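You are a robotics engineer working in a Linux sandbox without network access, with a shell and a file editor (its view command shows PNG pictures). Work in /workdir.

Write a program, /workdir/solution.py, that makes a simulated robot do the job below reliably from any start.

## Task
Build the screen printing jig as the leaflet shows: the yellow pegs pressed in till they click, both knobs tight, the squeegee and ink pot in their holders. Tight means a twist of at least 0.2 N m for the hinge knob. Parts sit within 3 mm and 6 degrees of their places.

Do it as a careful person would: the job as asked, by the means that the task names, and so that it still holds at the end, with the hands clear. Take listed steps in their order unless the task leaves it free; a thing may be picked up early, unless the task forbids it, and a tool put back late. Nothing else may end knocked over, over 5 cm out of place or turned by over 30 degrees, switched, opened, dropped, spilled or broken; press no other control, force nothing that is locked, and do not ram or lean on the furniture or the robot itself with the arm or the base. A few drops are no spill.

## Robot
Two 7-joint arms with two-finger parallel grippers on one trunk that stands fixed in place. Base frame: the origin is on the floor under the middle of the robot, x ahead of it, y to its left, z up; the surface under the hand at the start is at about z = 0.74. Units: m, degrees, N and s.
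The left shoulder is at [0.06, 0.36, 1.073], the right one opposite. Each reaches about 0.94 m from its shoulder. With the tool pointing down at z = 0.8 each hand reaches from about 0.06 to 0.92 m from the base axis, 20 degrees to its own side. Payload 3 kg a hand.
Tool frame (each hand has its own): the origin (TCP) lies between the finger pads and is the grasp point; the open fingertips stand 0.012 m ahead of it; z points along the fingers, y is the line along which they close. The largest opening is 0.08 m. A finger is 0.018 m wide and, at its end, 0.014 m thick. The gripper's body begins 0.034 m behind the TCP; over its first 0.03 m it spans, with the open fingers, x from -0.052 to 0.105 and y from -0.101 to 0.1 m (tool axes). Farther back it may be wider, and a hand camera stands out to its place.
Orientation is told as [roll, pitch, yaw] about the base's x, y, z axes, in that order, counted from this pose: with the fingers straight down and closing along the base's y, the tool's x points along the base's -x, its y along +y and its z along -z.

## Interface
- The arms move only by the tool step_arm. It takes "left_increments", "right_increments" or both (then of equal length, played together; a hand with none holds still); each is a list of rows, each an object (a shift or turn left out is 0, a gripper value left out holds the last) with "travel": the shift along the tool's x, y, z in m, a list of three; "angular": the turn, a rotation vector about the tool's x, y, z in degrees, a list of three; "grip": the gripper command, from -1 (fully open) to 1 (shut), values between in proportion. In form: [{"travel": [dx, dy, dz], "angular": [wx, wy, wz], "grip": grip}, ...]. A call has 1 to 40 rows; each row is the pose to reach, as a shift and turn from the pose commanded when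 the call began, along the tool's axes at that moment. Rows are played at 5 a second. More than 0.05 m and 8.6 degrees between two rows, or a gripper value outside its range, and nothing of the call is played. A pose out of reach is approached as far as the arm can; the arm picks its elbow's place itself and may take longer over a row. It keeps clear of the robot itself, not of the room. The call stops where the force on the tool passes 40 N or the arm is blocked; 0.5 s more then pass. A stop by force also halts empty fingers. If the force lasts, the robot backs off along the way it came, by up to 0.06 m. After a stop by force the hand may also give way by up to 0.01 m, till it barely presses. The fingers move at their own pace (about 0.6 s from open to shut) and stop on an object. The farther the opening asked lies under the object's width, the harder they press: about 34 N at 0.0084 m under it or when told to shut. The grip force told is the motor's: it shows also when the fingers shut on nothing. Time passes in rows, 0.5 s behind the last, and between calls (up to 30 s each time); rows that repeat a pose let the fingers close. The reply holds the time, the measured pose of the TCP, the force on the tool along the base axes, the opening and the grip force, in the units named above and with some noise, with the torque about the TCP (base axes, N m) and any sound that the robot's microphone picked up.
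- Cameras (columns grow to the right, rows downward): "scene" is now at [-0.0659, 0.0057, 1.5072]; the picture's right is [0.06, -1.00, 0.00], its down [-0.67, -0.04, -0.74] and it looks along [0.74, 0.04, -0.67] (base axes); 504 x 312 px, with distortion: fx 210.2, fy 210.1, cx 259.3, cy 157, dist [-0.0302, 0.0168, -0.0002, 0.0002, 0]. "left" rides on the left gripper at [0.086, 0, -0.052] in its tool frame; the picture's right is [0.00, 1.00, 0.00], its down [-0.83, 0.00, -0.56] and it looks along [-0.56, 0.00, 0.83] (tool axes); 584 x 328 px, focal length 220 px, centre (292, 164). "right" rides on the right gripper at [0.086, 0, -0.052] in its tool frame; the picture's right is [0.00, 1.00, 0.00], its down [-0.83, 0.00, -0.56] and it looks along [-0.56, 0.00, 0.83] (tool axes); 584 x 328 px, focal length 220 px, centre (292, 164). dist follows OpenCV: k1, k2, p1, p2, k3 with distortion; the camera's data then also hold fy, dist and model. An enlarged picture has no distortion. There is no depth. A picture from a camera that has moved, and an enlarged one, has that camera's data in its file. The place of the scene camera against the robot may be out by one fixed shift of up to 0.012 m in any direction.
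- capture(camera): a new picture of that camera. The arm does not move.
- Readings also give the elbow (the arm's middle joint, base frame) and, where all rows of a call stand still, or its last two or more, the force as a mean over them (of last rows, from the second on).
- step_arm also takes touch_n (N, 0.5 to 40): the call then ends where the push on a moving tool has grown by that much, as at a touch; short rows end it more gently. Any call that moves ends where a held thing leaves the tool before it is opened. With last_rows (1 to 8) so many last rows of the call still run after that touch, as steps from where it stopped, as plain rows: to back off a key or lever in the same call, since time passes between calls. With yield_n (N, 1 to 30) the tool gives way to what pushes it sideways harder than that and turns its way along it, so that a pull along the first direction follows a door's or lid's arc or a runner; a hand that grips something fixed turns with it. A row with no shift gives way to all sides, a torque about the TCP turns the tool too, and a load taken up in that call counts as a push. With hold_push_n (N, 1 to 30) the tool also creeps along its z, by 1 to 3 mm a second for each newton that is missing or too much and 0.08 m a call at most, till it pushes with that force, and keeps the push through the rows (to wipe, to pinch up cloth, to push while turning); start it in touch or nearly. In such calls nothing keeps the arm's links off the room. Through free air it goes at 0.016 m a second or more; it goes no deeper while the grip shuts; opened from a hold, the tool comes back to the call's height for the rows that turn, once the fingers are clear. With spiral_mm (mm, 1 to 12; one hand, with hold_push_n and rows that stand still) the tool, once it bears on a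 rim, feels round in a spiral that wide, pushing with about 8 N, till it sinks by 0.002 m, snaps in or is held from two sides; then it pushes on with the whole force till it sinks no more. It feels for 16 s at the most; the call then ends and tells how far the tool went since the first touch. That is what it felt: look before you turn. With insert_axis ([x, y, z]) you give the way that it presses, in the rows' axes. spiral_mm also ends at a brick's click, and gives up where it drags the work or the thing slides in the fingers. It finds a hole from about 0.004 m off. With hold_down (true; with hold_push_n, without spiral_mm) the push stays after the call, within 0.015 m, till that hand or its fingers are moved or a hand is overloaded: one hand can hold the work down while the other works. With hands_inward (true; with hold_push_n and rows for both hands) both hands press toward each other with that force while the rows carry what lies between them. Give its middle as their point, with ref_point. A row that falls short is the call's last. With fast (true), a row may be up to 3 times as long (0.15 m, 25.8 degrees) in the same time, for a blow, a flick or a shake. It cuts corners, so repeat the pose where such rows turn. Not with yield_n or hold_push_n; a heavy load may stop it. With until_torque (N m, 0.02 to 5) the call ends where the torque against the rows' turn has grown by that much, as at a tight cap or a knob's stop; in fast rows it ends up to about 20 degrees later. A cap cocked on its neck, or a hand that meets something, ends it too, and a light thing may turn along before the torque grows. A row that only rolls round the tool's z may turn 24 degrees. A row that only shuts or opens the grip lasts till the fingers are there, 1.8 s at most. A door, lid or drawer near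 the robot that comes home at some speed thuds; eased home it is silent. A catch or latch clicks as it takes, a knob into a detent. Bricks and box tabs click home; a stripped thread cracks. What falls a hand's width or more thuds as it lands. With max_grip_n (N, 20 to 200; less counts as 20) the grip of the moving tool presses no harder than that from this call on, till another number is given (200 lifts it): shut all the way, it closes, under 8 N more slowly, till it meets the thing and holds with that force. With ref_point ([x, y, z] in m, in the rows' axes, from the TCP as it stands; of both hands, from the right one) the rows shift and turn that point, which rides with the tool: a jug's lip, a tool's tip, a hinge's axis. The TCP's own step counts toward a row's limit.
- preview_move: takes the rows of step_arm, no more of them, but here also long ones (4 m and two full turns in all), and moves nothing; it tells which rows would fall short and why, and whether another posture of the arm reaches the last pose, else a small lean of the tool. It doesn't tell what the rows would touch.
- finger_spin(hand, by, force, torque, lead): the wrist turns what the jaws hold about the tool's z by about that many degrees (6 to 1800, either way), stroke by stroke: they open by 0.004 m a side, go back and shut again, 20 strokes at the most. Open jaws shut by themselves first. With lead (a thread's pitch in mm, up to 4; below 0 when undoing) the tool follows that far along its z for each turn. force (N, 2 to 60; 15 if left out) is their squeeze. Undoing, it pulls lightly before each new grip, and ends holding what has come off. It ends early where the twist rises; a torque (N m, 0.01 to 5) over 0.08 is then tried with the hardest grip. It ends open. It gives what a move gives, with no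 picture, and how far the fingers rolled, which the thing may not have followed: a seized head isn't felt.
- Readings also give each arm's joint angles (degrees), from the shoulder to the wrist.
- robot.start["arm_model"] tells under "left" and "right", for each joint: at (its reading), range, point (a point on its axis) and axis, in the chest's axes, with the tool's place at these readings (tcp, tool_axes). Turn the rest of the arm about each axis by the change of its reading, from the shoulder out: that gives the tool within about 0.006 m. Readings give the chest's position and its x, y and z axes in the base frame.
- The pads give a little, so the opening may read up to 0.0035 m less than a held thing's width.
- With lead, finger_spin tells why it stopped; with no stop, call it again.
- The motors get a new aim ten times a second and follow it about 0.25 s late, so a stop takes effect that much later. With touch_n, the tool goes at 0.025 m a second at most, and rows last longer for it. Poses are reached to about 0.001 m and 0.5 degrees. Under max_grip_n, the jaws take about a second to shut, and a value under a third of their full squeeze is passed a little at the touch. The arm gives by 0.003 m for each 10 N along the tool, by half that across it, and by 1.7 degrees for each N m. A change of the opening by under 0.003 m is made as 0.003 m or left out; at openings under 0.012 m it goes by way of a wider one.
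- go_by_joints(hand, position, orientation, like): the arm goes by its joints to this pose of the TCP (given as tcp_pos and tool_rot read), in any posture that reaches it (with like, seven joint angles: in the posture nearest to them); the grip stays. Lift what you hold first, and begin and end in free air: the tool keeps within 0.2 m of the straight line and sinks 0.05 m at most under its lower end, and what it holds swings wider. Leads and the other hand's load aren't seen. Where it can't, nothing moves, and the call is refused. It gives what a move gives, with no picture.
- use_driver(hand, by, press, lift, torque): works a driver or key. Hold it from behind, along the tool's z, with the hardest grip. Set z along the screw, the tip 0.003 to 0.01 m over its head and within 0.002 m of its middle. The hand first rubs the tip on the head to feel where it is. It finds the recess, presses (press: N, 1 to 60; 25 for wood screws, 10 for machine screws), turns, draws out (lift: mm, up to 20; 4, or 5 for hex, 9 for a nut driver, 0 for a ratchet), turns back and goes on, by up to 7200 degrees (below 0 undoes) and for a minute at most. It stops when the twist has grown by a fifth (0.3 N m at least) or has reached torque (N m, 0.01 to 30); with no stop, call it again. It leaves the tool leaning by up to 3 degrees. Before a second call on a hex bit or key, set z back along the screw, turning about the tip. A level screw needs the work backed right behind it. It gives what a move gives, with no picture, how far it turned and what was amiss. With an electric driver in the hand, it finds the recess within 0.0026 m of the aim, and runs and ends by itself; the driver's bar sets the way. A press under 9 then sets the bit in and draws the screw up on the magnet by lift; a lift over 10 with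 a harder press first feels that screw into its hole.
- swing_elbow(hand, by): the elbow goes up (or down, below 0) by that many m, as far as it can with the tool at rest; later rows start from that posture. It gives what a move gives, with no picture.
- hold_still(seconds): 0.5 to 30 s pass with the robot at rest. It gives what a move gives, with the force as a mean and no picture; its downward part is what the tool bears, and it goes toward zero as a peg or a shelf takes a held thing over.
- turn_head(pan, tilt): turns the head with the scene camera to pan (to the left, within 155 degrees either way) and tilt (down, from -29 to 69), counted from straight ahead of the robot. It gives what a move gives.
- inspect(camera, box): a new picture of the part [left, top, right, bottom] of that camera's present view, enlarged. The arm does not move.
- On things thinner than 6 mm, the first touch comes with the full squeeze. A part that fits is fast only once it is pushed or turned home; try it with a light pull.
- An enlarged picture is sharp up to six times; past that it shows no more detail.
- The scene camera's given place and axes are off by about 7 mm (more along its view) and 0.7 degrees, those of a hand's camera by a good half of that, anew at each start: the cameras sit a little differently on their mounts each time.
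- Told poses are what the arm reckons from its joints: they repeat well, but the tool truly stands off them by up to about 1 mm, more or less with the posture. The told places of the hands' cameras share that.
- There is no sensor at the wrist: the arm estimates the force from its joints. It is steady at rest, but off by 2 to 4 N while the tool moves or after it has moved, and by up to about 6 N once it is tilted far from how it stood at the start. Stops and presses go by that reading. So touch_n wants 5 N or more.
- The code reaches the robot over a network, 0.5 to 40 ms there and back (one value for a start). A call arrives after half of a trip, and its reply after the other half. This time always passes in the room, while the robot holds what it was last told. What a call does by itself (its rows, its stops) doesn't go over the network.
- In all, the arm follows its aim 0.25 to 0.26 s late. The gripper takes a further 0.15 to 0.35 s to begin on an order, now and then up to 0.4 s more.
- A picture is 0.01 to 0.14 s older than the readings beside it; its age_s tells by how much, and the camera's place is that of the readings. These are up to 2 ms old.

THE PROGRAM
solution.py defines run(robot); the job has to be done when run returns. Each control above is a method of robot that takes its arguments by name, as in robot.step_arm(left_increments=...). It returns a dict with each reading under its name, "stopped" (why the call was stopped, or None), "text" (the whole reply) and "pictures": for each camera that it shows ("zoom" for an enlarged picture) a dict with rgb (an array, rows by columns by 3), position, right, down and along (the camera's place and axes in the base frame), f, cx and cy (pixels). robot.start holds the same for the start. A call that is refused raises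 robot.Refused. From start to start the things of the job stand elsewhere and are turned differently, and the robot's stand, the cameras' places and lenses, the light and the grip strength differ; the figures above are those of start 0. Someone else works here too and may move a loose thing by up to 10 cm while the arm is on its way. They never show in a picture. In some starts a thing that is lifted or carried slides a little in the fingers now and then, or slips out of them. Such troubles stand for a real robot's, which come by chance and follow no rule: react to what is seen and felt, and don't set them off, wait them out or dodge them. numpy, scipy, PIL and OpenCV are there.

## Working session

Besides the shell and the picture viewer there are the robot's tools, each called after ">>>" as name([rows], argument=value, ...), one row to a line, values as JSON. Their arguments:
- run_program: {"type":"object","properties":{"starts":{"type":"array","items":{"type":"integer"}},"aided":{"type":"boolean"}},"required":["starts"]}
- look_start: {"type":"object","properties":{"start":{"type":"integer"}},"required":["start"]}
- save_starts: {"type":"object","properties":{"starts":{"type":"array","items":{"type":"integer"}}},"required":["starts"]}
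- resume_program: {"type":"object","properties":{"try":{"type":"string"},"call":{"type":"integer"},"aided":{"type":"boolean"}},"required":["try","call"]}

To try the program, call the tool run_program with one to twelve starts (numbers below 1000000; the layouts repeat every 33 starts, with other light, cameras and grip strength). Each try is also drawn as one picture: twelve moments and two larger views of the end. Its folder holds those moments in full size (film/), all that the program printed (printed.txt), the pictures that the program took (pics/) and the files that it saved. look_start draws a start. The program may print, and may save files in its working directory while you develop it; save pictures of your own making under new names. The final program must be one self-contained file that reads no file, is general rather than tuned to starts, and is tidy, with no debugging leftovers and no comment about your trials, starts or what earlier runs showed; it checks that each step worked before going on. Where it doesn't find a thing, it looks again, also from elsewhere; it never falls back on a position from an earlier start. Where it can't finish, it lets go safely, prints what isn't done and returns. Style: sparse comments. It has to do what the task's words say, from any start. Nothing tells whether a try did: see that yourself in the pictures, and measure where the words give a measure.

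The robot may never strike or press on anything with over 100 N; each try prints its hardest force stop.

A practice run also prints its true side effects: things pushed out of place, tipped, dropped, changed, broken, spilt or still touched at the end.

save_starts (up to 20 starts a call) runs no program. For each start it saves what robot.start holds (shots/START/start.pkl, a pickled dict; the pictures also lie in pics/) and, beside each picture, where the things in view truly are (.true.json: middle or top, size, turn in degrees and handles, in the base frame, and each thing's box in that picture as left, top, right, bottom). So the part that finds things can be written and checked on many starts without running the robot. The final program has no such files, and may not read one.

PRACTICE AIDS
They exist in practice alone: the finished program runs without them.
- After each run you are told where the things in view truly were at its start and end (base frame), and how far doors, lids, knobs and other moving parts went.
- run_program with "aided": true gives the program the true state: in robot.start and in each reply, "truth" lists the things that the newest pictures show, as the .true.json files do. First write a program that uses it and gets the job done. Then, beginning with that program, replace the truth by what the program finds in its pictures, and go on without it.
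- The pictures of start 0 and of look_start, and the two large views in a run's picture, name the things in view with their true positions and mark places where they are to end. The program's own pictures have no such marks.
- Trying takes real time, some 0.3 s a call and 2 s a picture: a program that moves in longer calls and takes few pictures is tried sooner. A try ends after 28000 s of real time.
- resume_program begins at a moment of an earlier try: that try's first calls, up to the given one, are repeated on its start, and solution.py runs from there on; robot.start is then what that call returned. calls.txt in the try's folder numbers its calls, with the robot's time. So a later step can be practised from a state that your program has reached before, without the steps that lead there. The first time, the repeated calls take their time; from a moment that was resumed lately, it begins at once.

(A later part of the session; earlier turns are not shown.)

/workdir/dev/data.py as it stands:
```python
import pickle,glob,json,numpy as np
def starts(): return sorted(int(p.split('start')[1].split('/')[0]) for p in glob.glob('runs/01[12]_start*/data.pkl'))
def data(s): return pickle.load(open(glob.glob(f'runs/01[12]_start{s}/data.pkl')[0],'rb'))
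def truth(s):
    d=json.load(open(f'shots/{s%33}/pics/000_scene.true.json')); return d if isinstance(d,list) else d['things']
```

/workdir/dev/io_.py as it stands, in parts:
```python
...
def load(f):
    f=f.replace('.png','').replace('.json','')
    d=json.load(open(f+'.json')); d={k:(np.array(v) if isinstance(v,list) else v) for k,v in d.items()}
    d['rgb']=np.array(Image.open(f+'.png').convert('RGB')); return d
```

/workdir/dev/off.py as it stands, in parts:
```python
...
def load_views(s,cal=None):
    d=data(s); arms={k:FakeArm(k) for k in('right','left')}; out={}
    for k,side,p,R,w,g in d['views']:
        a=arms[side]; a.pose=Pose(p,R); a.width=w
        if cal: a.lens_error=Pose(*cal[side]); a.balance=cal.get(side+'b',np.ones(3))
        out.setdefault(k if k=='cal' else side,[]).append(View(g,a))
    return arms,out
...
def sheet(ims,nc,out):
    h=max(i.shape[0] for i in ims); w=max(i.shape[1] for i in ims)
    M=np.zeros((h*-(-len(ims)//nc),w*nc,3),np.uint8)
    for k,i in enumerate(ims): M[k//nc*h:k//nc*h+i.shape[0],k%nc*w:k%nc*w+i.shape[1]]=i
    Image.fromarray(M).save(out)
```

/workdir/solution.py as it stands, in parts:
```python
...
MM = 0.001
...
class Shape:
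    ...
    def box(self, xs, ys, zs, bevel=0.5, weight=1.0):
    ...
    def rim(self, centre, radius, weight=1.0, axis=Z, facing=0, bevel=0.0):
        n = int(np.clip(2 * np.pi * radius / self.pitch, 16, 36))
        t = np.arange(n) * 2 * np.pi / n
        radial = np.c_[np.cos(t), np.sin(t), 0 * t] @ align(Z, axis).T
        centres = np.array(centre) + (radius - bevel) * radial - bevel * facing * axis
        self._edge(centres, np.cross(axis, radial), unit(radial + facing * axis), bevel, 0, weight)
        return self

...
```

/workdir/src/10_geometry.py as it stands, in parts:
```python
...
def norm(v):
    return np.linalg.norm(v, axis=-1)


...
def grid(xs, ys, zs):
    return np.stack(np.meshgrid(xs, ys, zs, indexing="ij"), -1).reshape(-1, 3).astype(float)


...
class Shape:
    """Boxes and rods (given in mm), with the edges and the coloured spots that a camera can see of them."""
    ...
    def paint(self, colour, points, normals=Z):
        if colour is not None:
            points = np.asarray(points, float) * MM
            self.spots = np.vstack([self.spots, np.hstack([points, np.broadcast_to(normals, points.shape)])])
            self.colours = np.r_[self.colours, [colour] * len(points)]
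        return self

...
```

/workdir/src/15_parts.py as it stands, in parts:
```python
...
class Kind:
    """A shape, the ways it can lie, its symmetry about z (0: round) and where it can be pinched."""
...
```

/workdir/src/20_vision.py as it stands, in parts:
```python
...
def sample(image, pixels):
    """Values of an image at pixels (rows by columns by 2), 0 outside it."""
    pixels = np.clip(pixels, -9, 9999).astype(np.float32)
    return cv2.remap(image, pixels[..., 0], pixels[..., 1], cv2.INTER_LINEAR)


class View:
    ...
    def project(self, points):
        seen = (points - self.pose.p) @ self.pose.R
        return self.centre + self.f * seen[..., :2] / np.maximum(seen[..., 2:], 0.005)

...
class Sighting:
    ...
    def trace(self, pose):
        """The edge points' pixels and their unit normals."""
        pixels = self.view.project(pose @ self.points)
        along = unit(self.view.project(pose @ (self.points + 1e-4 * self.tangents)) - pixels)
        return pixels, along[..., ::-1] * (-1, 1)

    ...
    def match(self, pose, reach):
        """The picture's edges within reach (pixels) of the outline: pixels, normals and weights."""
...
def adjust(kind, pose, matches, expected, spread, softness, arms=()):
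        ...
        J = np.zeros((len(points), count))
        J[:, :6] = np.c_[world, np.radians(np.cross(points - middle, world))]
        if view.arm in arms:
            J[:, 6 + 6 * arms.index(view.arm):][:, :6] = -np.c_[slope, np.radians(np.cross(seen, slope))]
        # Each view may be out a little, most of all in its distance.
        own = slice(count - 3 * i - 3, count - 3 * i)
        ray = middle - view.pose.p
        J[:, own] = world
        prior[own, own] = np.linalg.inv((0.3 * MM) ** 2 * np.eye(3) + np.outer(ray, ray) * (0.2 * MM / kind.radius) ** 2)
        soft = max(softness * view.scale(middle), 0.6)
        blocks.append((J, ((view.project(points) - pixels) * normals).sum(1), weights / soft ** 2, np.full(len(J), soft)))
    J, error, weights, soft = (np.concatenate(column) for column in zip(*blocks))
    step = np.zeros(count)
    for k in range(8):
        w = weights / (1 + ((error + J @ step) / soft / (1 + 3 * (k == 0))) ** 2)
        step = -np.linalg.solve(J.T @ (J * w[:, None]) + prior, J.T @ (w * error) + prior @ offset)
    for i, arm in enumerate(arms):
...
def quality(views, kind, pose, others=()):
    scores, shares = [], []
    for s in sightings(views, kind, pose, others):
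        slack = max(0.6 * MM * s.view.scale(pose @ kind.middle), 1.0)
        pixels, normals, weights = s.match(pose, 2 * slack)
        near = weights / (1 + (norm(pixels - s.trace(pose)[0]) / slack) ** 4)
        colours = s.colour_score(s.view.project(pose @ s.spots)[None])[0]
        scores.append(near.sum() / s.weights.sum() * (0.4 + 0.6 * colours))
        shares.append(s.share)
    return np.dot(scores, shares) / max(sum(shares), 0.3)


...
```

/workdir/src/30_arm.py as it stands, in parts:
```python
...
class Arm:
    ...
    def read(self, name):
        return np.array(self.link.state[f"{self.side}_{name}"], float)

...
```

```bash
cd /workdir && python - <<'EOF'
s=open('src/20_vision.py').read()
s=s.replace('''        pixels, normals, weights = s.match(pose, 2 * slack)
        near = weights / (1 + (norm(pixels - s.trace(pose)[0]) / slack) ** 4)
''','''        pixels, normals, weights = s.match(pose, 2.5 * slack)
        error = ((pixels - s.trace(pose)[0]) * normals).sum(1) / slack
        shifts = grid(*[np.linspace(-1.2, 1.2, 5)] * 2, 0)[:, :2]
        near = (weights / (1 + (error - shifts @ normals.T) ** 4)).sum(1).max()
''').replace("near.sum() / s.weights.sum()","near / s.weights.sum()").replace("(0.3 * MM) ** 2 * np.eye(3)","(0.5 * MM) ** 2 * np.eye(3)")
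open('src/20_vision.py','w').write(s)
EOF
cat > /tmp/d.py <<'EOF'
exec(open('dev/off.py').read())
cals=pickle.load(open('dev/cals.pkl','rb'))
plate=Kind('plate',Shape(10).box((-165,165),(-142.5,142.5),(0,8.3)).paint(WOOD,grid(0,0,8)))
rack=Shape(5).box((-13,13),(-93,93),(0,12),WOOD)
for y in (-75,-25,25,75): rack.rim((0,y,12),3.5)
rack=Kind('rack',rack)
stand=Kind('stand',Shape(4).box((-11,11),(-41.7,41.7),(0,22),WOOD).box((-3.75,3.75),(-36,36),(22,22.4),bevel=0.1))
rest=Kind('rest',Shape(2).box((-2.5,2.5),(-11,11),(0,8),WOOD))
ims=[]
for s in (11,4,7):
    arms,V=load_views(s,cals[s]); t=[t for t in truth(s) if 'base' in t['name']][0]; b=np.r_[t['centre'][:2],0]
    for side in('right','left'):
        v=V[side][0]; sg=1 if side=='left' else -1
        g=grid(np.arange(230,-230,-1.)*MM,np.arange(220,-220,-1.)*MM,0.7483)+b+[0,0.3*sg,0]
        im=sample(v.rgb,v.project(g).reshape(460,440,2)).copy()
        im[30::100,::3]=255; im[::3,20::100]=255; ims.append(im)
sheet([ims[i] for i in (0,2,4,1,3,5)],3,'/tmp/m1.png')
EOF
python /tmp/d.py
```

```text
(no output)
```

View /tmp/m1.png

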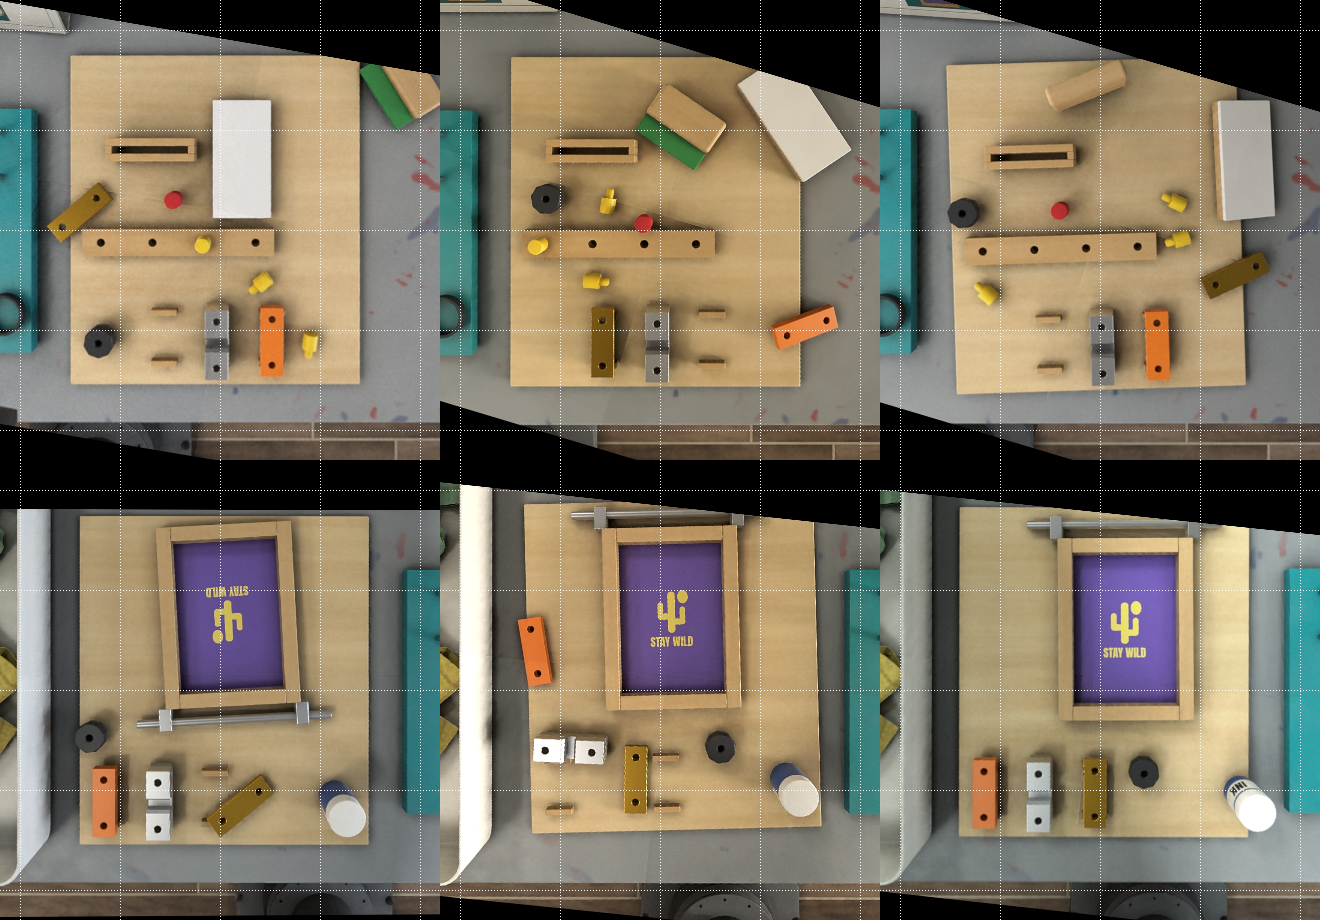

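```bash
cd /workdir; ls; ls src dev; wc -l src/* dev/*.py
```

```text
dev
pics
runs
shots
solution.py
src
start0
dev:
cal0.pkl
cals.pkl
data.py
harness.py
io_.py
m_base.py
m_parts.py
m_parts2.py
measure.py
mini.py
mont.py
o_cal.py
off.py
t1.py
t2.py
t3.py
t4.py
tri.py

src:
10_geometry.py
15_parts.py
20_vision.py
30_arm.py
  228 src/10_geometry.py
  107 src/15_parts.py
  372 src/20_vision.py
  143 src/30_arm.py
    5 dev/data.py
   40 dev/harness.py
    6 dev/io_.py
   23 dev/m_base.py
   25 dev/m_parts.py
   30 dev/m_parts2.py
   96 dev/measure.py
   23 dev/mini.py
   12 dev/mont.py
    9 dev/o_cal.py
   26 dev/off.py
   40 dev/t1.py
   69 dev/t2.py
   25 dev/t3.py
   26 dev/t4.py
   31 dev/tri.py
 1336 total
```

```bash
cd /workdir; cat src/10_geometry.py src/15_parts.py
```

```text
"""Builds the screen printing jig with two arms and their hand cameras."""

import cv2
import numpy as np
from scipy.spatial.transform import Rotation

MM = 0.001
X, Y, Z = np.eye(3)


class Setback(Exception):
    """A step did not work out."""


# ---------------------------------------------------------------- geometry

def norm(v):
    return np.linalg.norm(v, axis=-1)


def unit(v):
    v = np.asarray(v, float)
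    return v / np.maximum(norm(v), 1e-12)[..., None]


def from_rotvec(v):
    return Rotation.from_rotvec(v, degrees=True).as_matrix()


def rotvec(R):
    return Rotation.from_matrix(R).as_rotvec(degrees=True)


def turn(axis, degrees):
    return from_rotvec(np.multiply.outer(degrees, unit(axis)))


def angle(a, b):
    return np.degrees(np.arccos(np.clip((unit(a) * unit(b)).sum(-1), -1, 1)))


def heading(v):
    return np.degrees(np.arctan2(v[..., 1], v[..., 0]))


def wrap(degrees, period=360):
    return (degrees + period / 2) % period - period / 2


def align(a, b):
    """The least rotation that takes direction a to direction b."""
    axis = np.cross(a, b)
    if norm(axis) < 1e-9:
        axis = np.cross(a, X if abs(unit(a)[0]) < 0.9 else Y)
    return turn(axis, angle(a, b))


def circle(radius, count=12):
    return turn(Z, np.arange(count) * 360 / count) @ X * radius


def grid(xs, ys, zs):
    return np.stack(np.meshgrid(xs, ys, zs, indexing="ij"), -1).reshape(-1, 3).astype(float)


class Pose:
    """A rigid placement, or an array of them."""

    def __init__(self, p=(0, 0, 0), R=np.eye(3)):
        self.p, self.R = np.asarray(p, float), np.asarray(R, float)

    def __matmul__(self, other):
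        if isinstance(other, Pose):
            return Pose(self.p + (self.R @ other.p[..., None])[..., 0], self.R @ other.R)
        return np.asarray(other, float) @ self.R.swapaxes(-1, -2) + (self.p[:, None] if self.p.ndim > 1 else self.p)

    def __getitem__(self, index):
        return Pose(self.p[index], self.R[index])

    def __len__(self):
        return len(self.p)

    def inv(self):
        back = self.R.swapaxes(-1, -2)
        return Pose(-(back @ self.p[..., None])[..., 0], back)

    def moved(self, shift):
        return Pose(self.p + shift, self.R)

    def raised(self, height):
        return self.moved(height * Z)

    def turned(self, R, about):
        return Pose(about + (R @ (self.p - about)[..., None])[..., 0], R @ self.R)


def flat(x, y, z, yaw=0.0):
    return Pose((x, y, z), turn(Z, yaw))


class Shape:
    """Boxes and rods (given in mm), with the edges and the coloured spots that a camera can see of them."""

    def __init__(self, pitch=3.0):
        self.pitch = pitch
        self.boxes, self.rods = [], []
        self.edges = np.zeros((0, 12))  # centre of the rounding, tangent, outward, radius, side, weight
        self.spots, self.colours = np.zeros((0, 6)), np.zeros(0, int)

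    def _edge(self, centre, tangent, outward, radius, side, weight):
        n = len(centre)
        columns = [centre * MM] + [np.broadcast_to(v, (n, 3)) for v in (tangent, outward)]
        columns += [np.full((n, 1), v) for v in (radius * MM, side, weight)]
        if weight:
            self.edges = np.vstack([self.edges, np.hstack(columns)])

    def _stations(self, low, high):
        n = int(np.clip(round((high - low) / self.pitch), 2, 24))
        return low + (high - low) * (np.arange(n) + 0.7) / (n + 0.4)

    def paint(self, colour, points, normals=Z):
        if colour is not None:
            points = np.asarray(points, float) * MM
            self.spots = np.vstack([self.spots, np.hstack([points, np.broadcast_to(normals, points.shape)])])
            self.colours = np.r_[self.colours, [colour] * len(points)]
        return self

    def box(self, xs, ys, zs, colour=None, bevel=0.5, weight=1.0):
        span = np.sort([xs, ys, zs], axis=1).astype(float)
        self.boxes.append((span.T * MM, bevel * MM))
        for k in range(3):
            i, j = (k + 1) % 3, (k + 2) % 3
            along = self._stations(span[k, 0] + bevel, span[k, 1] - bevel)
            for a in (0, 1):
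                for b in (0, 1):
                    outward = np.zeros(3)
                    outward[[i, j]] = 2 * a - 1, 2 * b - 1
                    centre = np.zeros((len(along), 3))
                    centre[:, k], centre[:, i], centre[:, j] = along, span[i, a], span[j, b]
                    self._edge(centre - bevel * outward, np.eye(3)[k], unit(outward), bevel, 0, weight)
                inner = [low + (high - low) * np.array([0.25, 0.75] if high - low < 40 else [0.07, 0.36, 0.64, 0.93])
                         for low, high in span]
                inner[k] = span[k, a]
                self.paint(colour, grid(*inner), np.eye(3)[k] * (2 * a - 1))
        return self

    def rim(self, centre, radius, weight=1.0, axis=Z, facing=0, bevel=0.0):
        radial = circle(1, int(np.clip(2 * np.pi * radius / self.pitch, 16, 36))) @ align(Z, axis).T
        centres = np.array(centre) + (radius - bevel) * radial - bevel * facing * axis
        self._edge(centres, np.cross(axis, radial), unit(radial + facing * axis), bevel, 0, weight)
        return self

    def rod(self, start, end, radius, colour=None, bevel=0.5, weight=1.0, ends=(-1, 1)):
        start, end = np.array(start, float), np.array(end, float)
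        axis, length = unit(end - start), norm(end - start)
        self.rods.append((start * MM, axis, length * MM, radius * MM, bevel * MM))
        centres = start + np.outer(self._stations(bevel, length - bevel), axis)
        radial = circle(1, 8) @ align(Z, axis).T
        for side in (-1, 1):
            self._edge(centres, axis, np.zeros(3), radius, side, weight)
            self.paint(colour, (start + end) / 2 + side * 0.22 * length * axis + radius * radial, radial)
        for facing in ends:
            centre = end if facing > 0 else start
            self.rim(centre, radius, weight, axis, facing, bevel).paint(colour, centre + 0.6 * radius * radial, facing * axis)
        return self

    def hides(self, points, eye, grow=None):
        """Which of the points lie in or behind a solid, seen from the eye."""
        ray = eye - points
        ray[np.abs(ray) < 1e-9] = 1e-9
        hidden = np.zeros(len(points), bool)
        for span, bevel in self.boxes:
            inset = 0.15 * MM + 0.4 * bevel if grow is None else -grow
            a, b = (span[0] + inset - points) / ray, (span[1] - inset - points) / ray
            enter, leave = np.minimum(a, b).max(1), np.maximum(a, b).min(1)
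            hidden |= (leave > np.maximum(enter, 0)) & (enter < 1)
        for start, axis, length, radius, bevel in self.rods:
            inset = 0.15 * MM + 0.4 * bevel if grow is None else -grow
            offset = points - start
            h, dh = offset @ axis, ray @ axis + 1e-12
            o, d = offset - np.outer(h, axis), ray - np.outer(dh, axis)
            dd, od = (d * d).sum(1) + 1e-15, (o * d).sum(1)
            gap = od ** 2 - dd * ((o * o).sum(1) - (radius - inset) ** 2)
            root = np.sqrt(np.maximum(gap, 0))
            a, b = (inset - h) / dh, (length - inset - h) / dh
            enter = np.maximum((-od - root) / dd, np.minimum(a, b))
            leave = np.minimum((-od + root) / dd, np.maximum(a, b))
            hidden |= (gap > 0) & (leave > np.maximum(enter, 0)) & (enter < 1)
        return hidden

    def holds(self, points, grow):
        inside = np.zeros(points.shape[:-1], bool)
        for span, _ in self.boxes:
            inside |= ((points > span[0] - grow) & (points < span[1] + grow)).all(-1)
        for start, axis, length, radius, _ in self.rods:
            h = (points - start) @ axis
            inside |= (h > -grow) & (h < length + grow) & (norm(points - start - h[..., None] * axis) < radius + grow)
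        return inside

    def outline(self, eye, most=None):
        """The edge points that the eye sees, their tangents and their weights."""
        edges = self.edges if most is None else self.edges[::-(-len(self.edges) // most)]
        centre, tangent, outward = edges[:, 0:3], edges[:, 3:6], edges[:, 6:9]
        radius, side, weight = edges[:, 9:].T
        normal = unit(np.cross(tangent, centre - eye))
        lean = (normal * outward).sum(1)
        normal *= np.where(side != 0, side, np.sign(lean))[:, None]
        crease = (side == 0) & (np.abs(lean) < 0.7) & (radius > 0)
        normal[crease] = outward[crease]
        points = centre + radius[:, None] * normal
        weight = weight * np.where(crease, np.where(radius > 1.5 * MM, 0, 0.4), 1) * ~self.hides(points, eye)
        return points[weight > 0], tangent[weight > 0], weight[weight > 0]

    def patches(self, eye, up):
        """The lit coloured spots that the eye sees, and their colours."""
        points, normals = self.spots[:, :3], self.spots[:, 3:]
        seen = ((unit(eye - points) * normals).sum(1) > 0.3) & (normals @ up > -0.3)
        seen &= (normals @ up > 0.6) | ~np.isin(self.colours, MIRRORING)
        seen[seen] = ~self.hides(points[seen] + 0.3 * MM * normals[seen], eye)
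        return points[seen], self.colours[seen]

    def hulls(self):
        """The corner points of each solid."""
        for span, _ in self.boxes:
            yield grid(*span.T)
        for start, axis, length, radius, _ in self.rods:
            ring = start + circle(radius) @ align(Z, axis).T
            yield np.vstack([ring, ring + length * axis])


# ---------------------------------------------------------------- the things of the job (mm)

YELLOW, RED, ORANGE, BRASS, STEEL, BLACK, WHITE, BLUE, GREEN, PURPLE, TEAL, WOOD = range(12)
MIRRORING = (BRASS, STEEL)
UPRIGHT, ON_SIDE, OVERTURNED = turn(X, np.array([0, 90, 180]))
BASE_HEIGHT = 15 * MM
TRAY_HEIGHT = 8.3 * MM


class Kind:
    """A shape, the ways it can lie, its symmetry about z (0: round) and where it can be pinched."""

    def __init__(self, name, shape, lies=(UPRIGHT,), period=360, pinches=()):
        self.name, self.shape, self.lies, self.period, self.pinches = name, shape, lies, period, pinches
        self.corners = np.vstack(list(shape.hulls()))
        self.middle = (self.corners.min(0) + self.corners.max(0)) / 2
        self.radius = norm(self.corners - self.middle).max()
        self.tolerance = max(self.radius / 14, MM)
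        self.colours = set(shape.colours[:1]) | set(shape.colours) - {BLACK, STEEL}
        self.pass_mark = 0.5
        inside = grid(*np.linspace(self.corners.min(0), self.corners.max(0), 9)[1:-1].T)
        self.core = inside[shape.holds(inside, 0)]


class Thing:
    def __init__(self, kind, pose, score=1.0):
        self.kind, self.pose, self.score = kind, pose, score

    @property
    def middle(self):
        return self.pose @ self.kind.middle

    @property
    def corners(self):
        return self.pose @ self.kind.corners


def base_shape():
    shape = Shape(5).box((-120, 120), (-115, 115), (-12, 0), weight=0.8).paint(TEAL, grid((-110, -35, 40, 110), (-60, 60, 105), 0))
    shape.box((94.25, 115.75), (-41.7, 41.7), (0, 22), BLACK).paint(BLACK, circle(18.4, 8) + (-80, -91, 8))
    shape.rod((-80, -91, 0), (-80, -91, 8), 19.8, bevel=1, weight=0.6)
    for x, y in ((17, 36.5), (-63, 36.5), (-88.5, 0), (-108, 0)):
        shape.rim((x, y, 0), 3.45)
    for x in (15, -60):
        shape.rod((x, 0, 0), (x, 0, 7.5), 3.9, weight=0)
    for y in (-85, 85):
        shape.rod((53, y, 0), (53, y, 35), 3, weight=0.3, ends=()).rod((97, y, 0), (97, y, 48), 3, weight=0.3, ends=())
    return shape


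def stud_shape(radius, length, colour):
    return Shape(2).rod((0, 0, 0), (0, 0, 9), 3.5, colour, 1, ends=(-1,)).rod((0, 0, 9), (0, 0, 9 + length), radius, colour, 0.7)


def bar_shape(height, colour):
    shape = Shape()
    if colour == STEEL:
        shape.box((-33, 33), (-11, 11), (0, 11), weight=0.5).paint(STEEL, grid((-28, -12, 12, 28), (-6, 6), 0), -Z)
        shape.box((-33, -6.5), (-11, 11), (11, height), STEEL).box((6.5, 33), (-11, 11), (11, height), STEEL)
    else:
        shape.box((-33, 33), (-11, 11), (0, height), colour)
    for centre in grid((-22, 22), 0, (0, height)):
        shape.rim(centre, 3.5)
    return shape


def knob_shape():
    shape = Shape(2.5).rod((0, 0, 0), (0, 0, 7), 8, BLACK, ends=(-1,), weight=0.6).rod((0, 0, 7), (0, 0, 19), 14.2, BLACK, 1)
    return shape.rim((0, 0, 19), 3.3).rim((0, 0, 0), 3.3)


def platen_shape():
    return Shape(4).box((-57, 57), (-28, 28), (0, 10), weight=0.5).box((-57, 57), (-28, 28), (10, 14), WHITE)


def screen_shape():
    shape = Shape(6).box((-176, -29), (-51, 51), (1, 2), weight=0).paint(PURPLE, grid((-160, -130, -75, -45), (-34, 34), 2))
    for xs in ((-190, -176), (-29, -15)):
        shape.box(xs, (-65, 65), (0, 16))
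    for side in (-1, 1):
        shape.box((-176, -29), (51 * side, 65 * side), (0, 16)).box((-15, 7), (60 * side, 72 * side), (2, 13), weight=0.6)
    return shape.rod((0, -95, 7), (0, 95, 7), 4).paint(STEEL, grid(0, (-40, -20, 20, 40), 11))


def squeegee_shape():
    return Shape(3.5).box((-35, 35), (-3, 3), (0, 20), GREEN).box((-36, 36), (-9, 9), (20, 55), WOOD, 3)


def pot_shape():
    shape = Shape().rod((0, 0, 0), (0, 0, 32), 16, bevel=1, ends=(-1,)).rod((0, 0, 32), (0, 0, 44), 16.5, WHITE, 1)
    return shape.paint(BLUE, circle(16) + 4 * Z, circle(1)).paint(BLUE, circle(9, 8), -Z)


ANY_WAY = (UPRIGHT, ON_SIDE, OVERTURNED)
BASE = Kind("base", base_shape())
PEG = Kind("peg", stud_shape(7, 15, YELLOW), ANY_WAY, 0)
BUMPER = Kind("bumper", stud_shape(8, 17, RED), ANY_WAY, 0)
PLATEN = Kind("platen", platen_shape(), period=180)
SHIM = Kind("shim", bar_shape(8, ORANGE), (UPRIGHT, ON_SIDE), 180)
BLOCK = Kind("block", bar_shape(22, STEEL), ANY_WAY, 180)
SCREEN = Kind("screen", screen_shape())
KEEPER = Kind("keeper", bar_shape(6, BRASS), (UPRIGHT, ON_SIDE), 180)
KNOB = Kind("knob", knob_shape(), ANY_WAY, 0)
POT = Kind("ink pot", pot_shape(), ANY_WAY, 0)
SQUEEGEE = Kind("squeegee", squeegee_shape(), ANY_WAY, 180)
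```

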